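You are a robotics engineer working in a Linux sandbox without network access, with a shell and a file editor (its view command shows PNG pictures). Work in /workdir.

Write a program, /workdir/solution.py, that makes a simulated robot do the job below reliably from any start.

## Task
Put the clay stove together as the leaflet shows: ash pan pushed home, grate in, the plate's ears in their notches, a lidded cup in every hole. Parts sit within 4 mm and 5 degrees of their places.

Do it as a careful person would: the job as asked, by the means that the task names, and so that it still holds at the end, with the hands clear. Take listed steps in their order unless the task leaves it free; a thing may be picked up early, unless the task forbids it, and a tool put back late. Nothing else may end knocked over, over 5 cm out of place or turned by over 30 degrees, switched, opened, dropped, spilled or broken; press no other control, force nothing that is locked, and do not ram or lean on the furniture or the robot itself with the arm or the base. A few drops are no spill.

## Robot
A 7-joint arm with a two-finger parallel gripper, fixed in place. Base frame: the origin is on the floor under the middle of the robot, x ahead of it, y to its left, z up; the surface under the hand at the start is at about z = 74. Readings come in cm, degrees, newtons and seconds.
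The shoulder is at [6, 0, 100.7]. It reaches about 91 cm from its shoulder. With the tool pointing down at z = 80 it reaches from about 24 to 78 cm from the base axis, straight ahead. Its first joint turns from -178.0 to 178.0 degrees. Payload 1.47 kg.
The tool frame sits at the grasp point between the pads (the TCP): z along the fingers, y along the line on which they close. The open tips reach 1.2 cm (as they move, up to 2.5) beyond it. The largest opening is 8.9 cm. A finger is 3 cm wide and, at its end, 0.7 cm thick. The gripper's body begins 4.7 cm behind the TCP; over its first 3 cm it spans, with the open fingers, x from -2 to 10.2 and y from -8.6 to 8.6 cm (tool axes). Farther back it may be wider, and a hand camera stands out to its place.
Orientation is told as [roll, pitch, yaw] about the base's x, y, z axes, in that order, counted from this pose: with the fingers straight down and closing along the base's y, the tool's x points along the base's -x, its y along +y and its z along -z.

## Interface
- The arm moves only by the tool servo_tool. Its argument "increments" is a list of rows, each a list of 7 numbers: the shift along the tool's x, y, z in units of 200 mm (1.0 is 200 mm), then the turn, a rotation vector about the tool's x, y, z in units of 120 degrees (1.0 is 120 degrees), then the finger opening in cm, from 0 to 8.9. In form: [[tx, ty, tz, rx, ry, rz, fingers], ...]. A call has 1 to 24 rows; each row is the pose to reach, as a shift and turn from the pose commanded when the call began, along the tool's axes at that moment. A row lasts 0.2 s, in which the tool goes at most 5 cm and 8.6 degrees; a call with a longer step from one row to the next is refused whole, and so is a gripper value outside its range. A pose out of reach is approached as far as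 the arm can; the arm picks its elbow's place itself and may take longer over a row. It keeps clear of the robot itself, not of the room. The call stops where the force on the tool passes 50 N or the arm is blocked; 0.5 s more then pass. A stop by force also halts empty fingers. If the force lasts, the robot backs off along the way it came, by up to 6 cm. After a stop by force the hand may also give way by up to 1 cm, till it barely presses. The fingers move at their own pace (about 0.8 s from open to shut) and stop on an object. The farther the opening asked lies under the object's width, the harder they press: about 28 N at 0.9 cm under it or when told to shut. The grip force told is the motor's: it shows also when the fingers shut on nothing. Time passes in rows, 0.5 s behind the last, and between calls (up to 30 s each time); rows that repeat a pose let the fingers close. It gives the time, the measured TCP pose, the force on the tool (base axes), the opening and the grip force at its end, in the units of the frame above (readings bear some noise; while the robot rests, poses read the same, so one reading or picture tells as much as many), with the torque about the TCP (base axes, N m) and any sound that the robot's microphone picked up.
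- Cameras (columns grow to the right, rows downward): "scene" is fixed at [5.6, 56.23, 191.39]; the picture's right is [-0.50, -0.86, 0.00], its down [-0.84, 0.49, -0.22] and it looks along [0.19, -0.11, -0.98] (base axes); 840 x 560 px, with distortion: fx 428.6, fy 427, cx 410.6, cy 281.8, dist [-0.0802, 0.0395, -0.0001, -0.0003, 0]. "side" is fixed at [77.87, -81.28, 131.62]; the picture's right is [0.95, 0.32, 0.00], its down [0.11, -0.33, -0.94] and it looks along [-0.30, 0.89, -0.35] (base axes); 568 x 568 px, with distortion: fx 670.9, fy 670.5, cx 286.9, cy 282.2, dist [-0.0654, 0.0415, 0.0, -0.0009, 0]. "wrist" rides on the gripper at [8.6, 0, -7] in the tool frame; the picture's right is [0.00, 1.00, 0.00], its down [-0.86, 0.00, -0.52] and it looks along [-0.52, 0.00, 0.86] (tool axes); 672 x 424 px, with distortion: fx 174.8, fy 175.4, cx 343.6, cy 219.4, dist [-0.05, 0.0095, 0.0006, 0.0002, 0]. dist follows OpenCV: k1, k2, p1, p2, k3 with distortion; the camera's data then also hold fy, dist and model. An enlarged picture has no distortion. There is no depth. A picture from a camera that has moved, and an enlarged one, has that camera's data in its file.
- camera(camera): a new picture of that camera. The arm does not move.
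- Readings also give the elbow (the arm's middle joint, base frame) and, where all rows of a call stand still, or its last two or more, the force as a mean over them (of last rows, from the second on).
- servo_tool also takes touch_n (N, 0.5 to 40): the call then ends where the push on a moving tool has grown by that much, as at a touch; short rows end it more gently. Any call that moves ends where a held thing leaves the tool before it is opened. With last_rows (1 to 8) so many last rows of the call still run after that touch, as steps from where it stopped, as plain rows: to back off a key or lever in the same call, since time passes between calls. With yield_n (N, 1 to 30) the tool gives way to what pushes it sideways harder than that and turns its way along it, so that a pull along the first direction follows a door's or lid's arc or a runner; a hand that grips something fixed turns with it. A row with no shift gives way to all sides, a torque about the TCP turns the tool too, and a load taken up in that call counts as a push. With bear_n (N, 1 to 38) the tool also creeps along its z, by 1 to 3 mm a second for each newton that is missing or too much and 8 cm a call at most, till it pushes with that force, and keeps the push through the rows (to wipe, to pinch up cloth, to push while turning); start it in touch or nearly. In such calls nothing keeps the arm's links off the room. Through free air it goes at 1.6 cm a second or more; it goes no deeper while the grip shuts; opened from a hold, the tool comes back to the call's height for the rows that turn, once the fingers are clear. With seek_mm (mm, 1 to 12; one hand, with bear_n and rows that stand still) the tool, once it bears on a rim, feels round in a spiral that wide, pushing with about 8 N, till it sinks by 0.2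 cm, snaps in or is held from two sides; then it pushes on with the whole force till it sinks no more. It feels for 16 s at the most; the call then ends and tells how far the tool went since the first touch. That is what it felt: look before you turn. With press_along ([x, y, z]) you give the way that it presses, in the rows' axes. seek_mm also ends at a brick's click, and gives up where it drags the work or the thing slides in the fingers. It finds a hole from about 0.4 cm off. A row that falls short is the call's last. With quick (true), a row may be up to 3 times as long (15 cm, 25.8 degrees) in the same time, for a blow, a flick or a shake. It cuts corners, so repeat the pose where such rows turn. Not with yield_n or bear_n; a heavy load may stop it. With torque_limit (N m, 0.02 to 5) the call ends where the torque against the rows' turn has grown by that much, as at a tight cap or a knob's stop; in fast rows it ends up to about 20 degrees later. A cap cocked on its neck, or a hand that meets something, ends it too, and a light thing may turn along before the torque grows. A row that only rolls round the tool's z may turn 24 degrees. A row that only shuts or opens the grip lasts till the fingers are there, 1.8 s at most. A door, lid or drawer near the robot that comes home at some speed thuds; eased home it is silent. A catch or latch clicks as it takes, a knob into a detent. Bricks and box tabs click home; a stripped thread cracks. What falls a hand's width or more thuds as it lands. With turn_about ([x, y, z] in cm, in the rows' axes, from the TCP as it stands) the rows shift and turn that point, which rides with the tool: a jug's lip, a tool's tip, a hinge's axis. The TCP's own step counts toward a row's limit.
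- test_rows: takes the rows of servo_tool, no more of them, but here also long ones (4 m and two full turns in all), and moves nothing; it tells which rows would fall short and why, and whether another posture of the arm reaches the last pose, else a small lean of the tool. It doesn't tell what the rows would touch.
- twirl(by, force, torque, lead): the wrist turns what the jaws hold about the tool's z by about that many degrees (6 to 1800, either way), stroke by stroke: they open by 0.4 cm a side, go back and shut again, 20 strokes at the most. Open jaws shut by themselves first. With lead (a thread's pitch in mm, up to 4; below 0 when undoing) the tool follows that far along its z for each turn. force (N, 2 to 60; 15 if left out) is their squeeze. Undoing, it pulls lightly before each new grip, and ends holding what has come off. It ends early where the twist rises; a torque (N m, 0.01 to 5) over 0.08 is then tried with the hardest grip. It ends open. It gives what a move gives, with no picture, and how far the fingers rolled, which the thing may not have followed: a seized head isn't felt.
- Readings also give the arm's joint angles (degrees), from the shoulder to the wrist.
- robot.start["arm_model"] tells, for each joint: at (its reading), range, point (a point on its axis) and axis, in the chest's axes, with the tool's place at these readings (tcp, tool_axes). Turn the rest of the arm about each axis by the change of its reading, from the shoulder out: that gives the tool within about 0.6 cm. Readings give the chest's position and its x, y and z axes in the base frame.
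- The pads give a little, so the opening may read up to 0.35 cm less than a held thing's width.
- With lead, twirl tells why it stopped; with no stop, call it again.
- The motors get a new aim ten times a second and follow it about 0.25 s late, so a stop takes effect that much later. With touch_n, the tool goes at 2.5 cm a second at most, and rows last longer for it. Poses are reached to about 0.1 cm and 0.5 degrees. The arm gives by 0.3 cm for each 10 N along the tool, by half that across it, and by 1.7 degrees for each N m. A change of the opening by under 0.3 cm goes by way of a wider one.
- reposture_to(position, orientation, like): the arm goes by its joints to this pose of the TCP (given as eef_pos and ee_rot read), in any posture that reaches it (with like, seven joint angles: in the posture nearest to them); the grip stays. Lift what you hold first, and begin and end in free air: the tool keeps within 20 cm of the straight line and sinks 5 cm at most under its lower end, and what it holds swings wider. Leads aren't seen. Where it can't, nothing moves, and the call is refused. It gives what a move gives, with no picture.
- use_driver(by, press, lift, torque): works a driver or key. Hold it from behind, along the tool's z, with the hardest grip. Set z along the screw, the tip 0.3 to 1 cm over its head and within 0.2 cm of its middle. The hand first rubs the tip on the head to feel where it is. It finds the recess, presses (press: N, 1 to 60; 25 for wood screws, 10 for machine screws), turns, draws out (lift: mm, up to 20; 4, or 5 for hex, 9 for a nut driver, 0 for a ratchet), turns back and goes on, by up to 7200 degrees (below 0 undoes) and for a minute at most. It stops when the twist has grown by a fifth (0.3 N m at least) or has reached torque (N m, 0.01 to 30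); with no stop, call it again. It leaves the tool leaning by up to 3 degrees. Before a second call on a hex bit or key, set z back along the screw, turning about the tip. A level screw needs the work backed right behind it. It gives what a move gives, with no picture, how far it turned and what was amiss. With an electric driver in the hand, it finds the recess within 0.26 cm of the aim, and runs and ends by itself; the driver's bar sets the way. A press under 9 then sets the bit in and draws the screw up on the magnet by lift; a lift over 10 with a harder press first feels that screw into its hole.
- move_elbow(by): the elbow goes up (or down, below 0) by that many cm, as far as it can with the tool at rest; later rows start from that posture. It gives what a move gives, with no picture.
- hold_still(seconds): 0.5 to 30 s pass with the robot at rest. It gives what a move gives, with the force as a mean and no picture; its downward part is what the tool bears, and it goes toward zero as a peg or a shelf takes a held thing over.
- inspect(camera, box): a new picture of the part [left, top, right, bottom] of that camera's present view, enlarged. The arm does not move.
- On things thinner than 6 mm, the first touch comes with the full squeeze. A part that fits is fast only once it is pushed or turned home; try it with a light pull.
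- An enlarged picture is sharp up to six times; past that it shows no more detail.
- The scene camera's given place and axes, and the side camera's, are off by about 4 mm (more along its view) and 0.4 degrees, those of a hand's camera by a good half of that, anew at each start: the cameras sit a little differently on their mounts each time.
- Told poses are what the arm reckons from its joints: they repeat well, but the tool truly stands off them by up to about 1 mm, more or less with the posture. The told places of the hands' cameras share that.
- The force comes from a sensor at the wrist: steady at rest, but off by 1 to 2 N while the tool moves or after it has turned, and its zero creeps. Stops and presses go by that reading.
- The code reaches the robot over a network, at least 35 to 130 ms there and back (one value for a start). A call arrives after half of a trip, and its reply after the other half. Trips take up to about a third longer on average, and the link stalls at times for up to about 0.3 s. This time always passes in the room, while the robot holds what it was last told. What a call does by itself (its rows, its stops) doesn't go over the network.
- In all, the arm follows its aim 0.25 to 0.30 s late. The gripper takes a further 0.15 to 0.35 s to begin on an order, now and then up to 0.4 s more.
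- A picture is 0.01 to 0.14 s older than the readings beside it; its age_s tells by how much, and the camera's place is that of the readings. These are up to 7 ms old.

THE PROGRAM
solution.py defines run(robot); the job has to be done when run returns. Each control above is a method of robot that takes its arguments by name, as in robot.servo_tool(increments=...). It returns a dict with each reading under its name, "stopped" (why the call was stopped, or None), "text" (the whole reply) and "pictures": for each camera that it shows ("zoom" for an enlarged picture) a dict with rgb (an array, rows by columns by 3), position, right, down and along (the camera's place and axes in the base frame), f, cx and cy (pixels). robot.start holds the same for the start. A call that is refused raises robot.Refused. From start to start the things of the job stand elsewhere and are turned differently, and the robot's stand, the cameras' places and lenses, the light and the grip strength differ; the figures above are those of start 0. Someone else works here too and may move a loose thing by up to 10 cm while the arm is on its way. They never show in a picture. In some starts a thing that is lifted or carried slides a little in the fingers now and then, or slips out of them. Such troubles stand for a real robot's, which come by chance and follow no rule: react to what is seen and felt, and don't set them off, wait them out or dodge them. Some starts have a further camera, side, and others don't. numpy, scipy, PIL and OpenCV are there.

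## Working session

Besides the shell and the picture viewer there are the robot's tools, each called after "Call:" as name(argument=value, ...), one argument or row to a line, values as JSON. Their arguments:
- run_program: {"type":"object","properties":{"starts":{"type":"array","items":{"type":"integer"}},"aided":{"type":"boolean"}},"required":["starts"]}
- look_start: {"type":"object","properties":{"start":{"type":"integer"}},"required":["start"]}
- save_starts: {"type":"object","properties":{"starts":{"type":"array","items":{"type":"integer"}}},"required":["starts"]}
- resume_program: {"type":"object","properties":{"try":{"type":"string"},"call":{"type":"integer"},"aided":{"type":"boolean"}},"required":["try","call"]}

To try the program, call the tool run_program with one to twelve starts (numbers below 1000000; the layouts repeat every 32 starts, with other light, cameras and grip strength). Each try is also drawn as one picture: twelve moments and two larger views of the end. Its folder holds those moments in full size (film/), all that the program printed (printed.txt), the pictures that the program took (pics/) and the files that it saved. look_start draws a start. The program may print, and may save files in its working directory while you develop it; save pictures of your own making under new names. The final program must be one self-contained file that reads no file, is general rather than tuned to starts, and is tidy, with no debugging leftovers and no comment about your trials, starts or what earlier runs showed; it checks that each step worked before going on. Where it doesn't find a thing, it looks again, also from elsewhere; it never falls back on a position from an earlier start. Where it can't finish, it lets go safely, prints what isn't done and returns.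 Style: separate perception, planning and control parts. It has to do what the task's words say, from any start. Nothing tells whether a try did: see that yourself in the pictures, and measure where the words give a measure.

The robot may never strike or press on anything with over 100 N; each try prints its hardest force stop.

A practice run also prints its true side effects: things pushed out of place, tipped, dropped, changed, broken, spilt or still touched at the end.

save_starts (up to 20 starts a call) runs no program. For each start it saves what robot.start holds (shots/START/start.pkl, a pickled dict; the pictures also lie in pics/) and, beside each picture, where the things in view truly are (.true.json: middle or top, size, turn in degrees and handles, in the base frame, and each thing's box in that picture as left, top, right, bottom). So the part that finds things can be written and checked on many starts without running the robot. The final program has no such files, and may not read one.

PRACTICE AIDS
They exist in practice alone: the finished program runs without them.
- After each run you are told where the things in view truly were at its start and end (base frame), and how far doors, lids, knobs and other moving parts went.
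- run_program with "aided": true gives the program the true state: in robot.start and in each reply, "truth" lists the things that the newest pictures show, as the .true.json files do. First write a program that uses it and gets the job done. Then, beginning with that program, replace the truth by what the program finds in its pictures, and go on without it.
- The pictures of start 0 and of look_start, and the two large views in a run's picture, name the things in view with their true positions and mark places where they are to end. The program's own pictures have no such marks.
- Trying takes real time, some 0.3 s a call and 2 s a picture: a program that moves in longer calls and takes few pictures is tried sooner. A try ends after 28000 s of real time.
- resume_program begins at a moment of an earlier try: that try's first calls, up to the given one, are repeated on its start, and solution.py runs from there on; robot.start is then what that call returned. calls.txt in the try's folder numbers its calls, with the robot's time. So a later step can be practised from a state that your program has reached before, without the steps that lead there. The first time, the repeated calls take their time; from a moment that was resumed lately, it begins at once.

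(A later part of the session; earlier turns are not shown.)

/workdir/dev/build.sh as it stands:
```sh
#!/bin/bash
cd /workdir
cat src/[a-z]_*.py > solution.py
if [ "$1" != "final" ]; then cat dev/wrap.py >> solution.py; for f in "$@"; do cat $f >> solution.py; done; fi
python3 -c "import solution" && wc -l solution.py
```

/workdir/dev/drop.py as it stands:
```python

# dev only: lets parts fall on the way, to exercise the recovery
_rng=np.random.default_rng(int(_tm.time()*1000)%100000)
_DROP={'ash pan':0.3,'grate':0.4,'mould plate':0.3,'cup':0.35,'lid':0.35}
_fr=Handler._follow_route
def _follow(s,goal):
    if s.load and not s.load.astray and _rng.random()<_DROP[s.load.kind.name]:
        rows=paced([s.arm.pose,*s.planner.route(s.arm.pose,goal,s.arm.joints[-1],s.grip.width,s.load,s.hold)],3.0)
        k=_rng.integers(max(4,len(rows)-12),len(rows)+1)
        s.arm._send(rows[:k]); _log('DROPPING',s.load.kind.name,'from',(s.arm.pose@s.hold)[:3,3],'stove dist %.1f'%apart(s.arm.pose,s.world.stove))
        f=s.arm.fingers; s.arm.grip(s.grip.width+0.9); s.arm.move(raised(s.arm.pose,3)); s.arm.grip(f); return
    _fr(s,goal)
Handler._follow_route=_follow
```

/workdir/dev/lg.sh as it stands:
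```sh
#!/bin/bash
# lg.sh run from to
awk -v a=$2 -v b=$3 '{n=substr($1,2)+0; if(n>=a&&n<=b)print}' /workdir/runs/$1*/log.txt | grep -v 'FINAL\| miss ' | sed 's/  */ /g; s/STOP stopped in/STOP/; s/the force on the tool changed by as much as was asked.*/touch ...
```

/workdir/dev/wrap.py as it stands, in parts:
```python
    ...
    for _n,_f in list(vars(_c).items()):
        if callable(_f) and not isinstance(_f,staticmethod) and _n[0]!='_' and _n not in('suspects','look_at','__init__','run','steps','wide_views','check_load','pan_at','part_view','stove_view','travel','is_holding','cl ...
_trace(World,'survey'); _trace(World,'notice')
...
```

```bash
cd /workdir; sed -i "s/'suspects','look_at',/'suspects','look_at','look_from',/" dev/wrap.py; dev/build.sh dev/drop.py; cat dev/sum.py
```

```text
1907 solution.py
import sys,glob,re,numpy as np
for pat in sys.argv[1:]:
  for d in sorted(glob.glob(f'/workdir/runs/{pat}*')):
    try: L=open(d+'/log.txt').read().split('\n')
    except Exception as e: print(d,e); continue
    print('==',d.split('/')[-1],[l for l in L if 'END real' in l])
    last=[]
    for i,l in enumerate(L):
        l=re.sub(' +',' ',l).replace('the arm did not arrive: ','').replace('; the commanded pose is now the measured one','')
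        if 'SETBACK' in l:
            last.append(re.sub(r'[\d]','',l))
            if len(last)>2 and len(set(last[-3:]))==1: continue
        if 'SILHOUETTE' in l or 'DROPPING' in l or 'SETBACK' in l or 'REFUSED' in l or 'Error' in l: print('  ',l[:150])
        if 'CHANGED' in l:
            m=re.search(r'\[([-\d.]+), ([-\d.]+), ([-\d.]+)\] yaw (\S+) tilt (\S+)',l)
            if 'stove' in l or (m and m[5]!='None' and float(m[5])>3): print('  ',l[:150])
    bad=[];n=0;worst={}
    for l in L:
        m=re.search(r'FINAL (.*?) \[(.*?)\] (\S+) (\S+)',l)
        if not m: continue
        name=m[1]; p=np.array(m[2].split(),float)+[0,0,74]; tilt=float(m[4]) if m[4]!='None' else 0; yaw=float(m[3])
        H=[(6.8*np.cos(a),6.8*np.sin(a)) for a in np.radians(np.arange(30,360,60))]
        G={'ash pan':[(0,-5.5,76.2)],'fire grate':[(0,0,80.7)],'mould plate':[(0,0,85.9)],'clay cake cup':[(*h,85.1) for h in H],'clay cup lid':[(*h,87.4) for h in H]}.get(name)
        if not G: continue
        n+=1; e=min(np.linalg.norm(p-g) for g in G)
        worst[name[-5:]]=max(worst.get(name[-5:],0),round(float(e),2))
        if e>0.4 or tilt>1 or (name in('ash pan','mould plate') and abs((yaw+90)%180-90)>1): bad.append('%s %.2f t%d y%d'%(name[-5:],e,tilt,yaw))
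    print("   final",n,len(bad),bad[:3],list(worst.values()))
```

Call:
run_program(
  starts=[138,139,140,141,142,143,144,145,146,147],
  aided=true,
)

```text
start 138: the program ran to its end; ended at 868 s after 546 calls; force stops 0; side effects: none; picture: runs/029_start138/film.png
truly, at the start (base frame, cm): clay stove middle [50.0, 10.0, 79.3], turned -90.0 degrees; ash pan middle [34.0, 53.2, 75.6], turned -5.0 degrees; fire grate middle [31.5, 27.5, 75.7], turned -89.0 degrees; mould plate middle [56.8, 36.0, 76.2], turned -179.0 degrees; clay cake cup middle [62.2, -7.1, 75.2], turned 60.0 degrees; clay cup lid middle [40.9, -7.2, 75.7], turned -61.0 degrees; clay cake cup middle [55.6, -16.8, 75.2], turned 153.0 degrees; clay cup lid middle [57.5, -28.0, 75.7], turned 29.0 degrees; clay cake cup middle [57.6, -41.4, 75.2], turned -123.0 degrees; clay cup lid middle [42.4, -40.1, 75.7], turned 91.0 degrees; clay cake cup middle [31.7, 9.0, 75.2], turned 25.0 degrees; clay cup lid middle [32.3, -1.1, 75.7], turned -77.0 degrees; clay cake cup middle [33.8, -27.3, 75.2], turned -11.0 degrees; clay cup lid middle [33.8, -35.6, 75.7], turned 92.0 degrees; clay cake cup middle [45.7, -18.0, 75.2], turned 66.0 degrees; clay cup lid middle [31.5, -11.8, 75.7], turned 54.0 degrees
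truly, at the end (base frame, cm): clay stove middle [50.0, 10.0, 79.3], turned -90.0 degrees; ash pan middle [44.5, 10.0, 76.2], turned -91.0 degrees; fire grate middle [50.1, 10.0, 80.7], turned -119.0 degrees; mould plate middle [49.9, 10.0, 85.9], turned 90.0 degrees; clay cake cup middle [56.7, 9.9, 85.1], turned 90.0 degrees; clay cup lid middle [56.6, 9.8, 87.4], turned -43.0 degrees; clay cake cup middle [53.4, 15.9, 85.1], turned -117.0 degrees; clay cup lid middle [46.6, 16.0, 87.4], turned 74.0 degrees; clay cake cup middle [43.2, 10.1, 85.1], turned -18.0 degrees; clay cup lid middle [43.0, 10.1, 87.4], turned 157.0 degrees; clay cake cup middle [46.6, 16.0, 85.1], turned 175.0 degrees; clay cup lid middle [53.4, 15.9, 87.4], turned -45.0 degrees; clay cake cup middle [46.6, 4.2, 85.1], turned -62.0 degrees; clay cup lid middle [46.5, 4.1, 87.4], turned 139.0 degrees; clay cake cup middle [53.3, 4.1, 85.1], turned 141.0 degrees; clay cup lid middle [53.2, 4.1, 87.4], turned 84.0 degrees
cups: the cup slipped out
cups: the cup slipped out
cups: the cup is hard to reach
cups: the cup is no longer where it was
cups: the cup slipped out
lids: the lid slipped out
The stove is put together.

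start 139: the program ran to its end; ended at 585 s after 346 calls; force stops 0; side effects: none; picture: runs/029_start139/film.png
truly, at the start (base frame, cm): clay stove middle [45.3, 40.9, 79.3], turned -44.0 degrees; ash pan middle [16.0, 56.4, 75.6], turned 64.0 degrees; fire grate middle [29.8, 26.7, 75.7], turned -136.0 degrees; mould plate middle [33.8, 73.2, 76.2], turned 140.0 degrees; clay cake cup middle [68.0, 34.4, 75.2], turned 42.0 degrees; clay cup lid middle [73.7, 25.6, 75.7], turned -97.0 degrees; clay cake cup middle [75.4, 3.2, 75.2], turned 178.0 degrees; clay cup lid middle [43.3, 12.7, 75.7], turned -51.0 degrees; clay cake cup middle [66.6, -2.1, 75.2], turned 43.0 degrees; clay cup lid middle [60.5, 11.9, 75.7], turned 18.0 degrees; clay cake cup middle [59.9, 27.1, 75.2], turned -52.0 degrees; clay cup lid middle [53.9, 17.6, 75.7], turned 74.0 degrees; clay cake cup middle [67.8, 17.1, 75.2], turned -157.0 degrees; clay cup lid middle [56.4, 1.5, 75.7], turned -13.0 degrees; clay cake cup middle [89.1, 12.3, 75.2], turned -144.0 degrees; clay cup lid middle [36.5, 16.9, 75.7], turned 141.0 degrees
truly, at the end (base frame, cm): clay stove middle [45.3, 40.9, 79.3], turned -44.0 degrees; ash pan middle [41.5, 37.0, 76.2], turned -44.0 degrees; fire grate middle [45.4, 41.1, 80.7], turned 178.0 degrees; mould plate middle [45.3, 41.1, 85.9], turned 137.0 degrees; clay cake cup middle [56.9, 43.1, 75.2], turned 25.0 degrees; clay cup lid middle [73.7, 25.6, 75.7], turned -97.0 degrees; clay cake cup middle [75.4, 3.2, 75.2], turned 178.0 degrees; clay cup lid middle [43.3, 12.7, 75.7], turned -51.0 degrees; clay cake cup middle [66.6, -2.1, 75.2], turned 43.0 degrees; clay cup lid middle [60.5, 11.9, 75.7], turned 18.0 degrees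; clay cake cup middle [59.9, 27.1, 75.2], turned -52.0 degrees; clay cup lid middle [53.9, 17.6, 75.7], turned 74.0 degrees; clay cake cup middle [67.8, 17.1, 75.2], turned -157.0 degrees; clay cup lid middle [56.4, 1.5, 75.7], turned -13.0 degrees; clay cake cup middle [20.1, 53.3, 75.2], turned -147.0 degrees; clay cup lid middle [36.5, 16.9, 75.7], turned 141.0 degrees
ash pan: the ash pan slipped out
grate: the grate slipped out
mould plate: the arm did not arrive: stopped in row 8: the held thing left the tool
cups: the cup slipped out
cups: the cup does not stand as expected
cups: the cup slipped out
cups: the cup is hard to reach
cups: the cup lies where the hand cannot take it
cups: the cup lies where the hand cannot take it
cups: the cup lies where the hand cannot take it
cups: the cup lies where the hand cannot take it
cups: the cup lies where the hand cannot take it
cups: the cup lies where the hand cannot take it
Not done: cups, lids

start 140: the program ran to its end; ended at 861 s after 553 calls; force stops 0; side effects: none; picture: runs/029_start140/film.png
truly, at the start (base frame, cm): clay stove middle [38.0, 48.4, 79.3], turned -47.0 degrees; ash pan middle [-3.0, 75.2, 75.6], turned -131.0 degrees; fire grate middle [10.0, 58.2, 75.7], turned 132.0 degrees; mould plate middle [24.9, 76.5, 76.2], turned 39.0 degrees; clay cake cup middle [31.1, 28.9, 75.2], turned -62.0 degrees; clay cup lid middle [41.6, 14.1, 75.7], turned -122.0 degrees; clay cake cup middle [57.1, 39.5, 75.2], turned -168.0 degrees; clay cup lid middle [67.9, 31.6, 75.7], turned 151.0 degrees; clay cake cup middle [69.1, 4.2, 75.2], turned -49.0 degrees; clay cup lid middle [73.2, 11.5, 75.7], turned 78.0 degrees; clay cake cup middle [46.7, 25.9, 75.2], turned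 164.0 degrees; clay cup lid middle [18.0, 40.8, 75.7], turned 22.0 degrees; clay cake cup middle [34.9, 21.2, 75.2], turned 53.0 degrees; clay cup lid middle [50.6, 11.3, 75.7], turned 54.0 degrees; clay cake cup middle [61.4, 18.4, 75.2], turned -54.0 degrees; clay cup lid middle [60.5, -0.5, 75.7], turned -167.0 degrees
truly, at the end (base frame, cm): clay stove middle [38.0, 48.4, 79.3], turned -47.0 degrees; ash pan middle [33.8, 44.7, 76.2], turned -47.0 degrees; fire grate middle [38.0, 48.5, 80.7], turned 100.0 degrees; mould plate middle [38.0, 48.5, 85.9], turned -47.0 degrees; clay cake cup middle [44.5, 46.5, 85.1], turned -79.0 degrees; clay cup lid middle [44.5, 46.5, 87.4], turned -94.0 degrees; clay cake cup middle [43.0, 53.1, 85.1], turned -155.0 degrees; clay cup lid middle [36.4, 55.0, 87.4], turned -29.0 degrees; clay cake cup middle [33.1, 43.8, 85.1], turned 55.0 degrees; clay cup lid middle [39.5, 41.8, 87.4], turned 121.0 degrees; clay cake cup middle [36.4, 55.0, 85.1], turned -123.0 degrees; clay cup lid middle [42.8, 53.1, 87.4], turned 7.0 degrees; clay cake cup middle [31.5, 50.5, 85.1], turned 115.0 degrees; clay cup lid middle [31.4, 50.5, 87.4], turned 96.0 degrees; clay cake cup middle [39.6, 41.9, 85.1], turned -27.0 degrees; clay cup lid middle [33.0, 43.7, 87.4], turned -108.0 degrees
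ash pan: the ash pan slipped out
ash pan: the ash pan slipped out
cups: the cup slipped out
cups: the cup does not stand as expected
cups: the cup is no longer where it was
lids: the lid slipped out
The stove is put together.

start 141: the program ran to its end; ended at 719 s after 418 calls; force stops 0; side effects: none; picture: runs/029_start141/film.png
truly, at the start (base frame, cm): clay stove middle [45.7, 38.8, 79.3], turned -38.0 degrees; ash pan middle [9.0, 66.1, 75.6], turned -137.0 degrees; fire grate middle [20.8, 50.3, 75.7], turned 133.0 degrees; mould plate middle [35.1, 71.7, 76.2], turned 143.0 degrees; clay cake cup middle [63.8, 28.3, 75.2], turned -48.0 degrees; clay cup lid middle [48.6, 15.9, 75.7], turned -143.0 degrees; clay cake cup middle [72.9, 22.8, 75.2], turned -35.0 degrees; clay cup lid middle [71.7, 11.6, 75.7], turned 156.0 degrees; clay cake cup middle [80.5, 18.7, 75.2], turned -37.0 degrees; clay cup lid middle [61.2, 12.9, 75.7], turned 139.0 degrees; clay cake cup middle [56.9, 24.5, 75.2], turned -39.0 degrees; clay cup lid middle [38.6, 8.8, 75.7], turned 154.0 degrees; clay cake cup middle [67.1, 0.7, 75.2], turned 94.0 degrees; clay cup lid middle [30.1, 26.7, 75.7], turned -53.0 degrees; clay cake cup middle [81.9, 7.7, 75.2], turned 36.0 degrees; clay cup lid middle [53.3, 4.4, 75.7], turned -67.0 degrees
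truly, at the end (base frame, cm): clay stove middle [40.9, 41.4, 79.3], turned -28.0 degrees; ash pan middle [38.1, 36.6, 76.2], turned -28.0 degrees; fire grate middle [40.8, 41.4, 80.7], turned 112.0 degrees; mould plate middle [25.3, 56.7, 77.7], turned 172.0 degrees; clay cake cup middle [56.0, 20.3, 75.2], turned -23.0 degrees; clay cup lid middle [48.6, 15.9, 75.7], turned -143.0 degrees; clay cake cup middle [72.9, 22.8, 75.2], turned -35.0 degrees; clay cup lid middle [71.7, 11.6, 75.7], turned 156.0 degrees; clay cake cup middle [9.6, 60.3, 75.2], turned 66.0 degrees; clay cup lid middle [61.2, 12.9, 75.7], turned 139.0 degrees; clay cake cup middle [63.9, 20.2, 75.2], turned -35.0 degrees; clay cup lid middle [38.6, 8.8, 75.7], turned 154.0 degrees; clay cake cup middle [67.1, 0.7, 75.2], turned 94.0 degrees; clay cup lid middle [24.9, 34.1, 75.7], turned -68.0 degrees; clay cake cup middle [20.4, 50.7, 75.4], turned 102.0 degrees; clay cup lid middle [53.3, 4.4, 75.7], turned -67.0 degrees
ash pan: the lid slipped out
ash pan: the ash pan slipped out
ash pan: the ash pan slipped out
grate: the grate slipped out
grate: the grate slipped out
cups: the cup slipped out
cups: the cup slipped out
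cups: the cup does not stand as expected
cups: the cup is hard to reach
cups: the cup slipped out
cups: the cup lies where the hand cannot take it
cups: the cup lies where the hand cannot take it
cups: the arm did not arrive: out of reach
cups: the arm did not arrive: out of reach
cups: the cup does not stand as expected
Not done: cups, lids

start 142: the program ran to its end; ended at 1159 s after 708 calls; force stops 0; side effects: none; picture: runs/029_start142/film.png
truly, at the start (base frame, cm): clay stove middle [36.5, 48.5, 79.3], turned -41.0 degrees; ash pan middle [-1.1, 67.0, 75.6], turned 37.0 degrees; fire grate middle [13.2, 46.1, 75.7], turned -49.0 degrees; mould plate middle [24.1, 78.0, 76.2], turned 149.0 degrees; clay cake cup middle [66.3, 14.1, 75.2], turned 156.0 degrees; clay cup lid middle [52.3, 27.6, 75.7], turned 134.0 degrees; clay cake cup middle [56.3, 41.3, 75.2], turned 121.0 degrees; clay cup lid middle [23.3, 33.8, 75.7], turned 160.0 degrees; clay cake cup middle [72.3, 24.1, 75.2], turned 175.0 degrees; clay cup lid middle [43.7, 25.6, 75.7], turned -133.0 degrees; clay cake cup middle [50.0, 35.6, 75.2], turned -40.0 degrees; clay cup lid middle [29.9, 26.0, 75.7], turned -41.0 degrees; clay cake cup middle [60.2, 29.9, 75.2], turned -40.0 degrees; clay cup lid middle [37.9, 17.7, 75.7], turned -7.0 degrees; clay cake cup middle [56.8, 4.5, 75.2], turned 120.0 degrees; clay cup lid middle [53.5, 17.8, 75.7], turned 150.0 degrees
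truly, at the end (base frame, cm): clay stove middle [36.5, 48.5, 79.3], turned -41.0 degrees; ash pan middle [32.9, 44.4, 76.2], turned -41.0 degrees; fire grate middle [36.6, 48.6, 80.7], turned -6.0 degrees; mould plate middle [36.6, 48.5, 85.9], turned 139.0 degrees; clay cake cup middle [38.8, 42.2, 85.1], turned -155.0 degrees; clay cup lid middle [43.3, 47.2, 87.4], turned 156.0 degrees; clay cake cup middle [43.3, 47.3, 85.1], turned -123.0 degrees; clay cup lid middle [41.0, 53.6, 87.4], turned 112.0 degrees; clay cake cup middle [29.8, 49.9, 85.1], turned -150.0 degrees; clay cup lid middle [32.1, 43.5, 87.4], turned -109.0 degrees; clay cake cup middle [41.0, 53.6, 85.1], turned 22.0 degrees; clay cup lid middle [34.3, 55.0, 87.4], turned -20.0 degrees; clay cake cup middle [34.3, 55.0, 85.1], turned 54.0 degrees; clay cup lid middle [29.8, 49.9, 87.4], turned -90.0 degrees; clay cake cup middle [32.0, 43.4, 85.1], turned -131.0 degrees; clay cup lid middle [38.7, 42.1, 87.4], turned 62.0 degrees
grate: the grate slipped out
cups: the cup slipped out
lids: the lid slipped out
lids: the lid is no longer where it was
lids: the lid slipped out
lids: the lid slipped out
lids: the lid slipped out
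lids: the lid does not stand as expected
lids: the lid slipped out
lids: the lid is hard to reach
lids: the lid slipped out
The stove is put together.

start 143: the program ran to its end; ended at 2548 s after 1497 calls; force stops 0; side effects: none; picture: runs/029_start143/film.png
truly, at the start (base frame, cm): clay stove middle [35.4, 49.5, 79.3], turned -45.0 degrees; ash pan middle [-1.1, 60.7, 75.6], turned 46.0 degrees; fire grate middle [12.1, 47.5, 75.7], turned -52.0 degrees; mould plate middle [11.5, 79.9, 76.2], turned 27.0 degrees; clay cake cup middle [44.7, 22.9, 75.2], turned 60.0 degrees; clay cup lid middle [31.3, 24.1, 75.7], turned -38.0 degrees; clay cake cup middle [59.3, 35.0, 75.2], turned -21.0 degrees; clay cup lid middle [74.3, 21.6, 75.7], turned -37.0 degrees; clay cake cup middle [67.1, 29.4, 75.2], turned -35.0 degrees; clay cup lid middle [51.6, 17.0, 75.7], turned -45.0 degrees; clay cake cup middle [46.6, 34.7, 75.2], turned -99.0 degrees; clay cup lid middle [19.4, 37.2, 75.7], turned -59.0 degrees; clay cake cup middle [52.4, 26.4, 75.2], turned 128.0 degrees; clay cup lid middle [37.8, 17.8, 75.7], turned 63.0 degrees; clay cake cup middle [61.2, 17.6, 75.2], turned -140.0 degrees; clay cup lid middle [54.6, 6.7, 75.7], turned 68.0 degrees
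truly, at the end (base frame, cm): clay stove middle [35.4, 49.5, 79.3], turned -45.0 degrees; ash pan middle [31.4, 45.6, 76.2], turned -45.0 degrees; fire grate middle [35.3, 49.5, 80.7], turned -127.0 degrees; mould plate middle [35.4, 49.5, 85.9], turned -45.0 degrees; clay cake cup middle [42.0, 47.8, 85.1], turned 150.0 degrees; clay cup lid middle [40.3, 54.5, 87.4], turned -125.0 degrees; clay cake cup middle [33.6, 56.1, 85.1], turned 55.0 degrees; clay cup lid middle [33.5, 56.0, 87.4], turned 8.0 degrees; clay cake cup middle [37.1, 42.9, 85.1], turned 25.0 degrees; clay cup lid middle [28.8, 51.3, 87.4], turned 1.0 degrees; clay cake cup middle [40.3, 54.4, 85.1], turned -23.0 degrees; clay cup lid middle [38.1, 46.2, 81.7], turned -135.0 degrees; clay cake cup middle [28.8, 51.4, 85.1], turned 50.0 degrees; clay cup lid middle [42.0, 47.8, 87.4], turned 92.0 degrees; clay cake cup middle [30.6, 44.6, 85.1], turned -34.0 degrees; clay cup lid middle [37.2, 42.9, 87.4], turned 109.0 degrees
ash pan: the lid slipped out
ash pan: the lid slipped out
grate: the grate slipped out
mould plate: the mould plate slipped out
cups: the cup slipped out
cups: the cup is no longer where it was
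lids: the lid slipped out
lids: the lid slipped out
lids: no loose lid is in sight
lids: no loose lid is in sight
lids: no loose lid is in sight
lids: no loose lid is in sight
lids: no loose lid is in sight
lids: no loose lid is in sight
lids: no loose lid is in sight
lids: no loose lid is in sight
lids: no loose lid is in sight
lids: no loose lid is in sight
Not done: lids

start 144: the program ran to its end; ended at 1438 s after 838 calls; force stops 0; side effects: none; picture: runs/029_start144/film.png
truly, at the start (base frame, cm): clay stove middle [50.0, 15.0, 79.3], turned -90.0 degrees; ash pan middle [38.2, 64.5, 75.6], turned 10.0 degrees; fire grate middle [31.8, 37.5, 75.7], turned -15.0 degrees; mould plate middle [69.3, 47.0, 76.2], turned 32.0 degrees; clay cake cup middle [59.2, -6.7, 75.2], turned -73.0 degrees; clay cup lid middle [38.0, -31.7, 75.7], turned -134.0 degrees; clay cake cup middle [56.9, -23.5, 75.2], turned 96.0 degrees; clay cup lid middle [29.9, 18.0, 75.7], turned 74.0 degrees; clay cake cup middle [63.8, -34.7, 75.2], turned -79.0 degrees; clay cup lid middle [39.9, -22.5, 75.7], turned 121.0 degrees; clay cake cup middle [47.2, -3.8, 75.2], turned 165.0 degrees; clay cup lid middle [30.0, 1.6, 75.7], turned -78.0 degrees; clay cake cup middle [49.7, -14.0, 75.2], turned 15.0 degrees; clay cup lid middle [29.9, -8.5, 75.7], turned -107.0 degrees; clay cake cup middle [48.9, -28.4, 75.2], turned -172.0 degrees; clay cup lid middle [28.0, -18.4, 75.7], turned 128.0 degrees
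truly, at the end (base frame, cm): clay stove middle [50.0, 15.0, 79.3], turned -90.0 degrees; ash pan middle [44.5, 15.1, 76.2], turned -90.0 degrees; fire grate middle [50.1, 15.1, 80.7], turned -45.0 degrees; mould plate middle [50.0, 15.0, 85.9], turned 90.0 degrees; clay cake cup middle [53.6, 9.1, 85.1], turned -31.0 degrees; clay cup lid middle [38.0, -31.7, 75.7], turned -134.0 degrees; clay cake cup middle [46.7, 20.9, 85.1], turned 111.0 degrees; clay cup lid middle [44.0, 36.1, 75.7], turned -19.0 degrees; clay cake cup middle [46.6, 9.0, 86.5], turned 125.0 degrees; clay cup lid middle [39.9, -22.5, 75.7], turned 121.0 degrees; clay cake cup middle [56.8, 15.0, 85.1], turned -120.0 degrees; clay cup lid middle [30.0, 1.6, 75.7], turned -78.0 degrees; clay cake cup middle [53.4, 20.9, 85.1], turned -157.0 degrees; clay cup lid middle [29.9, -8.5, 75.7], turned -107.0 degrees; clay cake cup middle [46.6, 9.0, 85.1], turned -130.0 degrees; clay cup lid middle [28.0, -18.4, 75.7], turned 128.0 degrees
ash pan: the lid slipped out
ash pan: the ash pan slipped out
ash pan: the ash pan slipped out
cups: the cup slipped out
cups: the cup slipped out
cups: the cup slipped out
cups: the cup slipped out
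cups: the cup is hard to reach
cups: the cup slipped out
cups: the cup is no longer where it was
cups: no loose cup is in sight
cups: no loose cup is in sight
cups: no loose cup is in sight
cups: no loose cup is in sight
cups: no loose cup is in sight
Not done: cups, lids

start 145: the program ran to its end; ended at 1157 s after 696 calls; force stops 0; side effects: none; picture: runs/029_start145/film.png
truly, at the start (base frame, cm): clay stove middle [35.2, 43.8, 79.3], turned -45.0 degrees; ash pan middle [-8.2, 62.3, 75.6], turned 16.0 degrees; fire grate middle [10.7, 49.8, 75.7], turned -22.0 degrees; mould plate middle [20.9, 73.9, 76.2], turned 151.0 degrees; clay cake cup middle [48.3, 30.2, 75.2], turned 8.0 degrees; clay cup lid middle [23.7, 27.3, 75.7], turned -126.0 degrees; clay cake cup middle [75.3, 15.7, 75.2], turned 105.0 degrees; clay cup lid middle [58.5, 26.0, 75.7], turned 160.0 degrees; clay cake cup middle [67.8, 23.5, 75.2], turned -40.0 degrees; clay cup lid middle [43.1, 5.8, 75.7], turned -144.0 degrees; clay cake cup middle [59.0, -2.7, 75.2], turned -76.0 degrees; clay cup lid middle [36.0, 21.0, 75.7], turned 142.0 degrees; clay cake cup middle [55.4, 36.5, 75.2], turned -25.0 degrees; clay cup lid middle [67.5, 10.2, 75.7], turned -142.0 degrees; clay cake cup middle [54.5, 16.3, 75.2], turned -47.0 degrees; clay cup lid middle [32.8, 12.2, 75.7], turned -29.0 degrees
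truly, at the end (base frame, cm): clay stove middle [35.2, 43.8, 79.3], turned -45.0 degrees; ash pan middle [31.3, 39.8, 76.2], turned -44.0 degrees; fire grate middle [35.3, 43.9, 80.7], turned -51.0 degrees; mould plate middle [35.3, 43.8, 85.9], turned -45.0 degrees; clay cake cup middle [40.1, 48.7, 85.1], turned 69.0 degrees; clay cup lid middle [40.1, 48.7, 87.4], turned -178.0 degrees; clay cake cup middle [37.1, 37.3, 85.1], turned 135.0 degrees; clay cup lid middle [41.9, 42.2, 87.4], turned 177.0 degrees; clay cake cup middle [28.8, 45.6, 85.1], turned -13.0 degrees; clay cup lid middle [37.1, 37.3, 87.4], turned -99.0 degrees; clay cake cup middle [30.4, 39.0, 85.1], turned 45.0 degrees; clay cup lid middle [33.5, 50.4, 87.4], turned 22.0 degrees; clay cake cup middle [33.6, 50.4, 85.1], turned 65.0 degrees; clay cup lid middle [30.4, 39.0, 87.4], turned -96.0 degrees; clay cake cup middle [41.9, 42.2, 85.1], turned 109.0 degrees; clay cup lid middle [28.7, 45.6, 87.4], turned 1.0 degrees
mould plate: the mould plate slipped out
mould plate: the mould plate is hard to reach
mould plate: the mould plate lies where the hand cannot take it
mould plate: the arm did not arrive: stopped in row 8: the held thing left the tool
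mould plate: the mould plate slipped out
cups: the cup slipped out
lids: the lid slipped out
lids: the lid slipped out
lids: the lid slipped out
lids: the lid slipped out
The stove is put together.

start 146: the program ran to its end; ended at 1781 s after 1045 calls; force stops 0; side effects: cs lid3 on the floor; picture: runs/029_start146/film.png
truly, at the start (base frame, cm): clay stove middle [38.0, 48.3, 79.3], turned -49.0 degrees; ash pan middle [4.1, 64.4, 75.6], turned 40.0 degrees; fire grate middle [17.1, 41.7, 75.7], turned -48.0 degrees; mould plate middle [27.4, 78.4, 76.2], turned 140.0 degrees; clay cake cup middle [57.1, 38.1, 75.2], turned -63.0 degrees; clay cup lid middle [47.3, 30.5, 75.7], turned 18.0 degrees; clay cake cup middle [66.2, 33.7, 75.2], turned -56.0 degrees; clay cup lid middle [26.8, 31.0, 75.7], turned 135.0 degrees; clay cake cup middle [74.5, 24.1, 75.2], turned 68.0 degrees; clay cup lid middle [60.3, 4.6, 75.7], turned -152.0 degrees; clay cake cup middle [39.5, 16.9, 75.2], turned 44.0 degrees; clay cup lid middle [33.7, 24.3, 75.7], turned 78.0 degrees; clay cake cup middle [56.8, 24.8, 75.2], turned -54.0 degrees; clay cup lid middle [53.1, 15.7, 75.7], turned -161.0 degrees; clay cake cup middle [69.3, 11.5, 75.2], turned 153.0 degrees; clay cup lid middle [48.0, 4.8, 75.7], turned -53.0 degrees
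truly, at the end (base frame, cm): clay stove middle [38.0, 48.3, 79.3], turned -49.0 degrees; ash pan middle [33.8, 44.7, 76.2], turned -49.0 degrees; fire grate middle [38.0, 48.3, 80.7], turned -61.0 degrees; mould plate middle [38.0, 48.3, 85.9], turned -49.0 degrees; clay cake cup middle [43.2, 52.7, 85.1], turned -52.0 degrees; clay cup lid middle [43.2, 52.7, 87.4], turned 91.0 degrees; clay cake cup middle [39.5, 41.6, 85.1], turned -31.0 degrees; clay cup lid middle [44.6, 46.1, 87.4], turned 82.0 degrees; clay cake cup middle [36.7, 55.0, 85.1], turned -133.0 degrees; clay cup lid middle [120.4, -564.0, 1.6], turned 59.0 degrees; clay cake cup middle [31.7, 50.5, 85.1], turned 66.0 degrees; clay cup lid middle [36.7, 55.0, 87.4], turned 103.0 degrees; clay cake cup middle [44.5, 46.1, 85.1], turned 38.0 degrees; clay cup lid middle [31.7, 50.6, 87.4], turned -118.0 degrees; clay cake cup middle [32.8, 43.8, 85.1], turned -107.0 degrees; clay cup lid middle [39.6, 41.6, 87.4], turned -10.0 degrees
mould plate: the mould plate slipped out
cups: the cup slipped out
cups: the cup slipped out
cups: the cup slipped out
cups: the cup slipped out
lids: the lid slipped out
lids: no loose lid is in sight
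lids: no loose lid is in sight
lids: no loose lid is in sight
lids: no loose lid is in sight
lids: no loose lid is in sight
lids: no loose lid is in sight
lids: no loose lid is in sight
lids: no loose lid is in sight
lids: no loose lid is in sight
Not done: lids

start 147: the program ran to its end; ended at 1050 s after 637 calls; force stops 0; side effects: none; picture: runs/029_start147/film.png
truly, at the start (base frame, cm): clay stove middle [38.9, -38.9, 79.3], turned -135.0 degrees; ash pan middle [55.6, 0.8, 75.6], turned -44.0 degrees; fire grate middle [42.7, -18.1, 75.7], turned -139.0 degrees; mould plate middle [75.0, -29.0, 76.2], turned -146.0 degrees; clay cake cup middle [25.5, -51.0, 75.2], turned -149.0 degrees; clay cup lid middle [21.4, -59.8, 75.7], turned -158.0 degrees; clay cake cup middle [5.8, -77.1, 75.2], turned 5.0 degrees; clay cup lid middle [16.1, -48.7, 75.7], turned -133.0 degrees; clay cake cup middle [-1.9, -52.0, 75.2], turned 20.0 degrees; clay cup lid middle [8.6, -60.6, 75.7], turned 170.0 degrees; clay cake cup middle [25.7, -23.4, 75.2], turned 53.0 degrees; clay cup lid middle [0.6, -66.5, 75.7], turned 15.0 degrees; clay cake cup middle [27.7, -65.7, 75.2], turned 59.0 degrees; clay cup lid middle [4.4, -45.6, 75.7], turned -116.0 degrees; clay cake cup middle [12.8, -70.0, 75.2], turned -133.0 degrees; clay cup lid middle [19.4, -30.2, 75.7], turned -175.0 degrees
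truly, at the end (base frame, cm): clay stove middle [38.9, -38.9, 79.3], turned -135.0 degrees; ash pan middle [35.1, -34.9, 76.2], turned -135.0 degrees; fire grate middle [38.9, -38.9, 80.7], turned -154.0 degrees; mould plate middle [39.0, -39.0, 85.9], turned -135.0 degrees; clay cake cup middle [45.6, -37.4, 85.1], turned -153.0 degrees; clay cup lid middle [37.3, -45.6, 87.4], turned -144.0 degrees; clay cake cup middle [32.3, -40.8, 85.1], turned 54.0 degrees; clay cup lid middle [43.7, -43.8, 87.4], turned -104.0 degrees; clay cake cup middle [34.2, -34.3, 85.1], turned 4.0 degrees; clay cup lid middle [40.9, -32.5, 87.4], turned -145.0 degrees; clay cake cup middle [43.7, -43.8, 85.1], turned 72.0 degrees; clay cup lid middle [34.2, -34.2, 87.4], turned -25.0 degrees; clay cake cup middle [37.3, -45.7, 85.1], turned 60.0 degrees; clay cup lid middle [32.3, -40.7, 87.4], turned -88.0 degrees; clay cake cup middle [40.8, -32.5, 85.1], turned -105.0 degrees; clay cup lid middle [45.6, -37.4, 87.4], turned -140.0 degrees
ash pan: the ash pan slipped out
ash pan: the ash pan slipped out
cups: the cup slipped out
cups: the cup slipped out
cups: the cup slipped out
lids: the lid slipped out
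lids: the lid slipped out
lids: the lid is hard to reach
The stove is put together.
```

```bash
cd /workdir; python3 dev/sum.py 029_start141 | tail -22
```

```text
   [234 376] DROPPING cup from [52.61 42.81 86.85] stove dist 7.9
   [237 380] SETBACK the cup slipped out
   [258 411] SILHOUETTE pic 250 254 258 cup [52.65 42.75 84.9 ] tilt 2 share 0.99 cpu 1 err [-0.02 0.07 0. ] dyaw 0.0 true tilt 0
   [276 449] SETBACK the cup does not stand as expected
   [283 460] SETBACK the cup is hard to reach
   [301 489] SILHOUETTE pic 294 297 301 cup [64.27 37.54 77.35] tilt 175 share 0.97 cpu 2 err [ 0.08 -0.03 0.96] dyaw 0.0 true tilt 0
   [313 512] DROPPING cup from [61.83 26.2 79.44] stove dist 20.5
   [316 516] SETBACK the cup slipped out
   [333 546] SILHOUETTE pic 327 330 333 cup [64.11 37.55 77.38] tilt 177 share 0.97 cpu 2 err [-0.01 -0.01 0.98] dyaw 0.0 true tilt 0
   [358 594] SILHOUETTE pic 352 355 358 cup [64.15 37.47 77.34] tilt 178 share 0.97 cpu 2 err [ 0.01 -0.03 0.94] dyaw 0.0 true tilt 0
   [358 594] SETBACK the cup lies where the hand cannot take it
   [375 626] SILHOUETTE pic 369 372 375 cup [64.06 37.45 74.04] tilt 0 share 0.97 cpu 2 err [-0.04 -0.06 0.04] dyaw 0.0 true tilt 0
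   [375 626] SETBACK the cup lies where the hand cannot take it
   [392 659] SILHOUETTE pic 386 389 392 cup [64.11 37.42 74.02] tilt 0 share 0.97 cpu 2 err [ 0.01 -0.08 0.02] dyaw 0.0 true tilt 0
   [396 678] CHANGED stove [40.9, 41.3, 79.3] yaw -28.0 tilt 0 z [74.0, 84.6]
   [396 678] CHANGED plate [25.3, 56.7, 77.7] yaw 172.0 tilt 9 z [73.1, 82.3]
   [396 678] CHANGED e cup [20.4, 50.8, 75.4] yaw 102.0 tilt 9 z [73.7, 77.2]
   [397 680] SETBACK out of reach
   [398 680] SETBACK out of reach
   [401 690] CHANGED plate [25.1, 56.9, 77.8] yaw 172.0 tilt 9 z [73.7, 81.8]
   [415 712] SETBACK the cup does not stand as expected
   final 15 13 ['plate 23.34 t8 y-160', 'e cup 21.57 t0 y5', 'p lid 23.30 t0 y-115'] [0.23, 0.1, 23.34, 42.77, 38.14]
```

```bash
cd /workdir; dev/lg.sh 029_start141 258 283 200 | grep -v "world pic" | head -30;  dev/lg.sh 029_start141 392 399 260 | grep -v "world pic"
```

```text
[258 411] SILHOUETTE pic 250 254 258 cup [52.65 42.75 84.9 ] tilt 2 share 0.99 cpu 1 err [-0.02 0.07 0. ] dyaw 0.0 true tilt 0
[258 411] measure pic 250 254 258 cup [52.71 42.72 84.97] yaw -1.6 tilt 0.3 share 0.93 moved [ 0.06 -0.03 0.07] err [0.01 0.01 0.07] dyaw 0.0 true tilt 0
[258 411] measure pic 250 254 258 cup [52.72 42.73 84.95] yaw -1.6 tilt 0.3 share 0.96 moved [ 0.01 0.01 -0.02] err [0.02 0.02 0.05] dyaw 0.0 true tilt 0
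[259 418] . servo 22 [51.33,41.46,97.5] [0.2,8.3,-129.0] F [-0.6,0.0,-0.6] w 6.77 q [30,22,15,90,-5,61,-6] 
[260 419] . servo 2 [51.51,41.61,97.56] [0.2,10.0,-135.8] F [-0.6,0.0,-0.9] w 6.8 q [31,21,13,91,-6,58,2] 
[261 424] . servo 20 6 [52.62,42.68,88.69] [-0.3,9.9,-135.8] F [0.3,0.2,0.5] w 6.8 q [34,29,10,95,-6,47,2] 
[262 425] . servo 1 [52.62,42.69,88.73] [-0.2,9.9,-135.8] F [0.5,0.0,0.6] w 5.41 q [34,29,10,95,-6,47,2] 
[262 425] > set_down
[263 429] . servo 15 [20.63,50.64,83.24] [0.1,10.0,-105.8] F [0.5,0.6,-0.4] w 5.41 q [51,17,23,124,-13,31,9] 
[263 429] held [-0.03 0.06 -2.64] yaw 100.0 tilt 0 [79.4,81.8]
[264 432] . servo 12 4 [20.66,50.71,78.57] [0.1,10.0,-106.4] F [-0.3,-0.6,-0.4] w 5.41 q [53,23,20,124,-18,24,13] 
[264 432] held [ 0.04 0.09 -2.67] yaw 100.0 tilt 0 [74.7,77.2]
[265 434] . servo 12 3 [20.64,50.75,77.83] [0.1,10.0,-106.4] F [-0.3,0.0,-0.1] w 5.41 q [54,24,19,124,-19,24,14] STOP row 7: touch
[265 434] held [-0.04 0.05 -2.63] yaw 100.0 tilt 0 [74.0,76.4]
[266 435] . servo 1 [20.65,50.75,77.84] [0.1,10.0,-106.4] F [-0.2,0.2,-0.4] w 6.8 q [54,24,19,124,-19,24,14] 
[267 437] . servo 5 [20.66,50.7,82.76] [0.1,10.0,-106.4] F [-0.3,0.1,-0.1] w 6.8 q [51,18,23,124,-14,30,10] 
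[267 437] > pick cup[56.97 24.66 74. ]
[268 444] . servo 22 [53.98,29.55,88.54] [0.0,0.7,110.3] F [-0.4,0.5,0.2] w 6.8 q [38,22,-7,101,2,56,100] 
[269 446] . servo 6 [56.87,24.6,82.39] [0.1,0.4,89.9] F [-0.3,0.5,-0.3] w 6.8 q [35,28,-10,104,6,49,112] 
[272 447] measure pic 272 cup [56.84 24.56 74. ] yaw -2.9 tilt 0.0 share 1.00 moved [-0.01 -0.14 -0. ] err [-0.06 0.06 -0. ] dyaw 0.0 true tilt 0
[273 448] . servo 3 [56.83,24.54,81.1] [-0.2,-0.1,89.9] F [-0.5,0.1,-0.2] w 6.8 q [35,29,-10,105,7,46,111] 
[273 448] CHANGED e cup [62.9,20.8,75.2] yaw -35.0 tilt 0 z [74.0,76.4]
[274 449] CHANGED e cup [63.9,20.2,75.2] yaw -35.0 tilt 0 z [74.0,76.4]
[275 449] measure pic 275 cup [56.81 24.88 74. ] yaw -2.9 tilt 0.0 share 0.04 moved [-0.03 0.32 0. ] err [-6.99 -3.42 -0. ] dyaw 0.0 true tilt 0
[276 449] SETBACK the cup does not stand as expected
[276 449] > recover
[276 449] > free_hand
[277 451] . servo 1 [56.84,24.54,81.13] [-0.2,-0.1,89.9] F [-0.2,0.1,0.1] w 8.09 q [35,29,-10,105,7,46,112] 
[278 453] . servo 6 [56.85,24.55,88.18] [-0.3,-0.1,89.9] F [-0.3,0.6,0.1] w 8.09 q [35,23,-11,102,5,56,112] 
[281 459] . servo 22 [45.76,38.76,100.6] [0.0,0.0,-135.7] F [-0.2,0.5,0.1] w 8.87 q [32,16,14,91,-4,74,3] 
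[392 659] SILHOUETTE pic 386 389 392 cup [64.11 37.42 74.02] tilt 0 share 0.97 cpu 2 err [ 0.01 -0.08 0.02] dyaw 0.0 true tilt 0
[392 659] measure pic 386 389 392 cup [64.12 37.44 74.03] yaw -0.9 tilt 0.1 share 0.97 moved [0.01 0.02 0.02] err [ 0.02 -0.06 0.03] dyaw 0.0 true tilt 0
[392 659] measure pic 386 389 392 cup [64.12 37.44 74.02] yaw -0.9 tilt 0.1 share 0.96 moved [-0. 0. -0.01] err [ 0.02 -0.05 0.02] dyaw 0.0 true tilt 0
[393 666] . servo 18 [63.64,28.41,82.5] [-0.3,58.1,-93.4] F [2.0,-0.6,-0.4] w 6.8 q [-28,54,51,101,36,33,-112] 
[394 671] . servo 21 6 [64.07,36.13,77.75] [0.1,57.9,-92.7] F [-0.3,0.1,-0.1] w 6.8 q [-16,63,49,92,34,26,-111] 
[395 673] . servo 1 [64.02,36.03,77.74] [0.1,57.9,-92.7] F [0.5,0.2,-0.1] w 5.27 q [-16,63,49,93,34,26,-111] 
[395 673] > set_down
[396 678] . servo 22 [24.06,59.37,83.23] [0.2,57.9,-157.1] F [0.0,0.6,1.9] w 5.27 q [65,70,50,80,67,-85,-54] 
[396 678] CHANGED stove [40.9,41.3,79.3] yaw -28.0 tilt 0 z [74.0,84.6]
[396 678] CHANGED h pan [38.2,36.5,76.2] yaw -28.0 tilt 0 z [74.6,77.8]
[396 678] CHANGED grate [40.8,41.4,80.7] yaw 112.0 tilt 0 z [79.0,82.4]
[396 678] CHANGED plate [25.3,56.7,77.7] yaw 172.0 tilt 9 z [73.1,82.3]
[396 678] held [ 1.34 0.53 -2.53] yaw -78.0 tilt 1 [79.4,81.9]
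[396 678] CHANGED e cup [20.4,50.8,75.4] yaw 102.0 tilt 9 z [73.7,77.2]
[397 680] . servo 7 [14.68,59.82,83.12] [-0.2,58.0,-169.9] F [-0.4,0.1,1.4] w 5.27 q [97,87,34,24,87,-90,-70] {'out of reach,approached as far as the arm can': 'row 4 (row 4: the arm is stretched; short by 2.3 cm and 3.0 degrees)'} time_s: 679.6 eef_pos: [14.6
[397 680] held [ 1.42 0.28 -2.52] yaw -90.0 tilt 1 [79.3,81.8]
[397 680] SETBACK the arm did not arrive: out of reach
[397 680] > recover
[397 680] > free_hand
[397 680] > set_down
[398 680] . servo 5 [14.59,59.8,83.16] [-0.3,58.0,-170.0] F [0.1,0.0,1.1] w 5.27 q [97,87,34,24,87,-90,-70] {'out of reach,approached as far as the arm can': 'row 1 (row 1: the arm is stretched; short by 0.6 cm and 1.0 degrees)'} time_s: 680.5 eef_pos: [14.59,
[398 680] held [ 1.41 0.3 -2.56] yaw -90.0 tilt 1 [79.4,81.9]
[398 680] SETBACK the arm did not arrive: out of reach
[398 680] > recover
[398 680] > free_hand
[398 680] > set_down
[399 686] . servo 22 [11.81,59.97,83.25] [-0.3,57.9,-24.7] F [0.4,0.8,-2.2] w 5.27 q [9,92,82,101,-40,48,-69] 
[399 686] held [-1.41 0.53 -2.55] yaw 55.0 tilt 1 [79.5,82.0]
```

```bash
cd /workdir; grep -n "CHANGED e cup\|DROPPING cup\|leaflet" runs/029_start141/log.txt | sed 's/world pic.*leaflet/leaflet/' | cut -c1-120 | head -12; python3 dev/lib.py 029_start141 386 389 392
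```

```text
7:[7 13]   leaflet [79.59 29.64] -44
265:[213 342]      DROPPING cup from [63.93 36.07 84.03] stove dist 18.2
267:[214 344]         CHANGED e cup [64.1, 37.5, 75.2] yaw -13.0 tilt 0 z [74.0, 76.4]
295:[234 376]      DROPPING cup from [52.61 42.81 86.85] stove dist 7.9
342:[273 448]         CHANGED e cup [62.9, 20.8, 75.2] yaw -35.0 tilt 0 z [74.0, 76.4]
343:[274 449]         CHANGED e cup [63.9, 20.2, 75.2] yaw -35.0 tilt 0 z [74.0, 76.4]
395:[313 512]        DROPPING cup from [61.83 26.2  79.44] stove dist 20.5
397:[314 514]           CHANGED e cup [62.1, 26.4, 75.2] yaw -45.0 tilt 0 z [74.0, 76.4]
499:[396 678]          CHANGED e cup [20.4, 50.8, 75.4] yaw 102.0 tilt 9 z [73.7, 77.2]
520:[402 691]        CHANGED e cup [9.6, 60.3, 75.2] yaw 66.0 tilt 0 z [74.0, 76.4]
```

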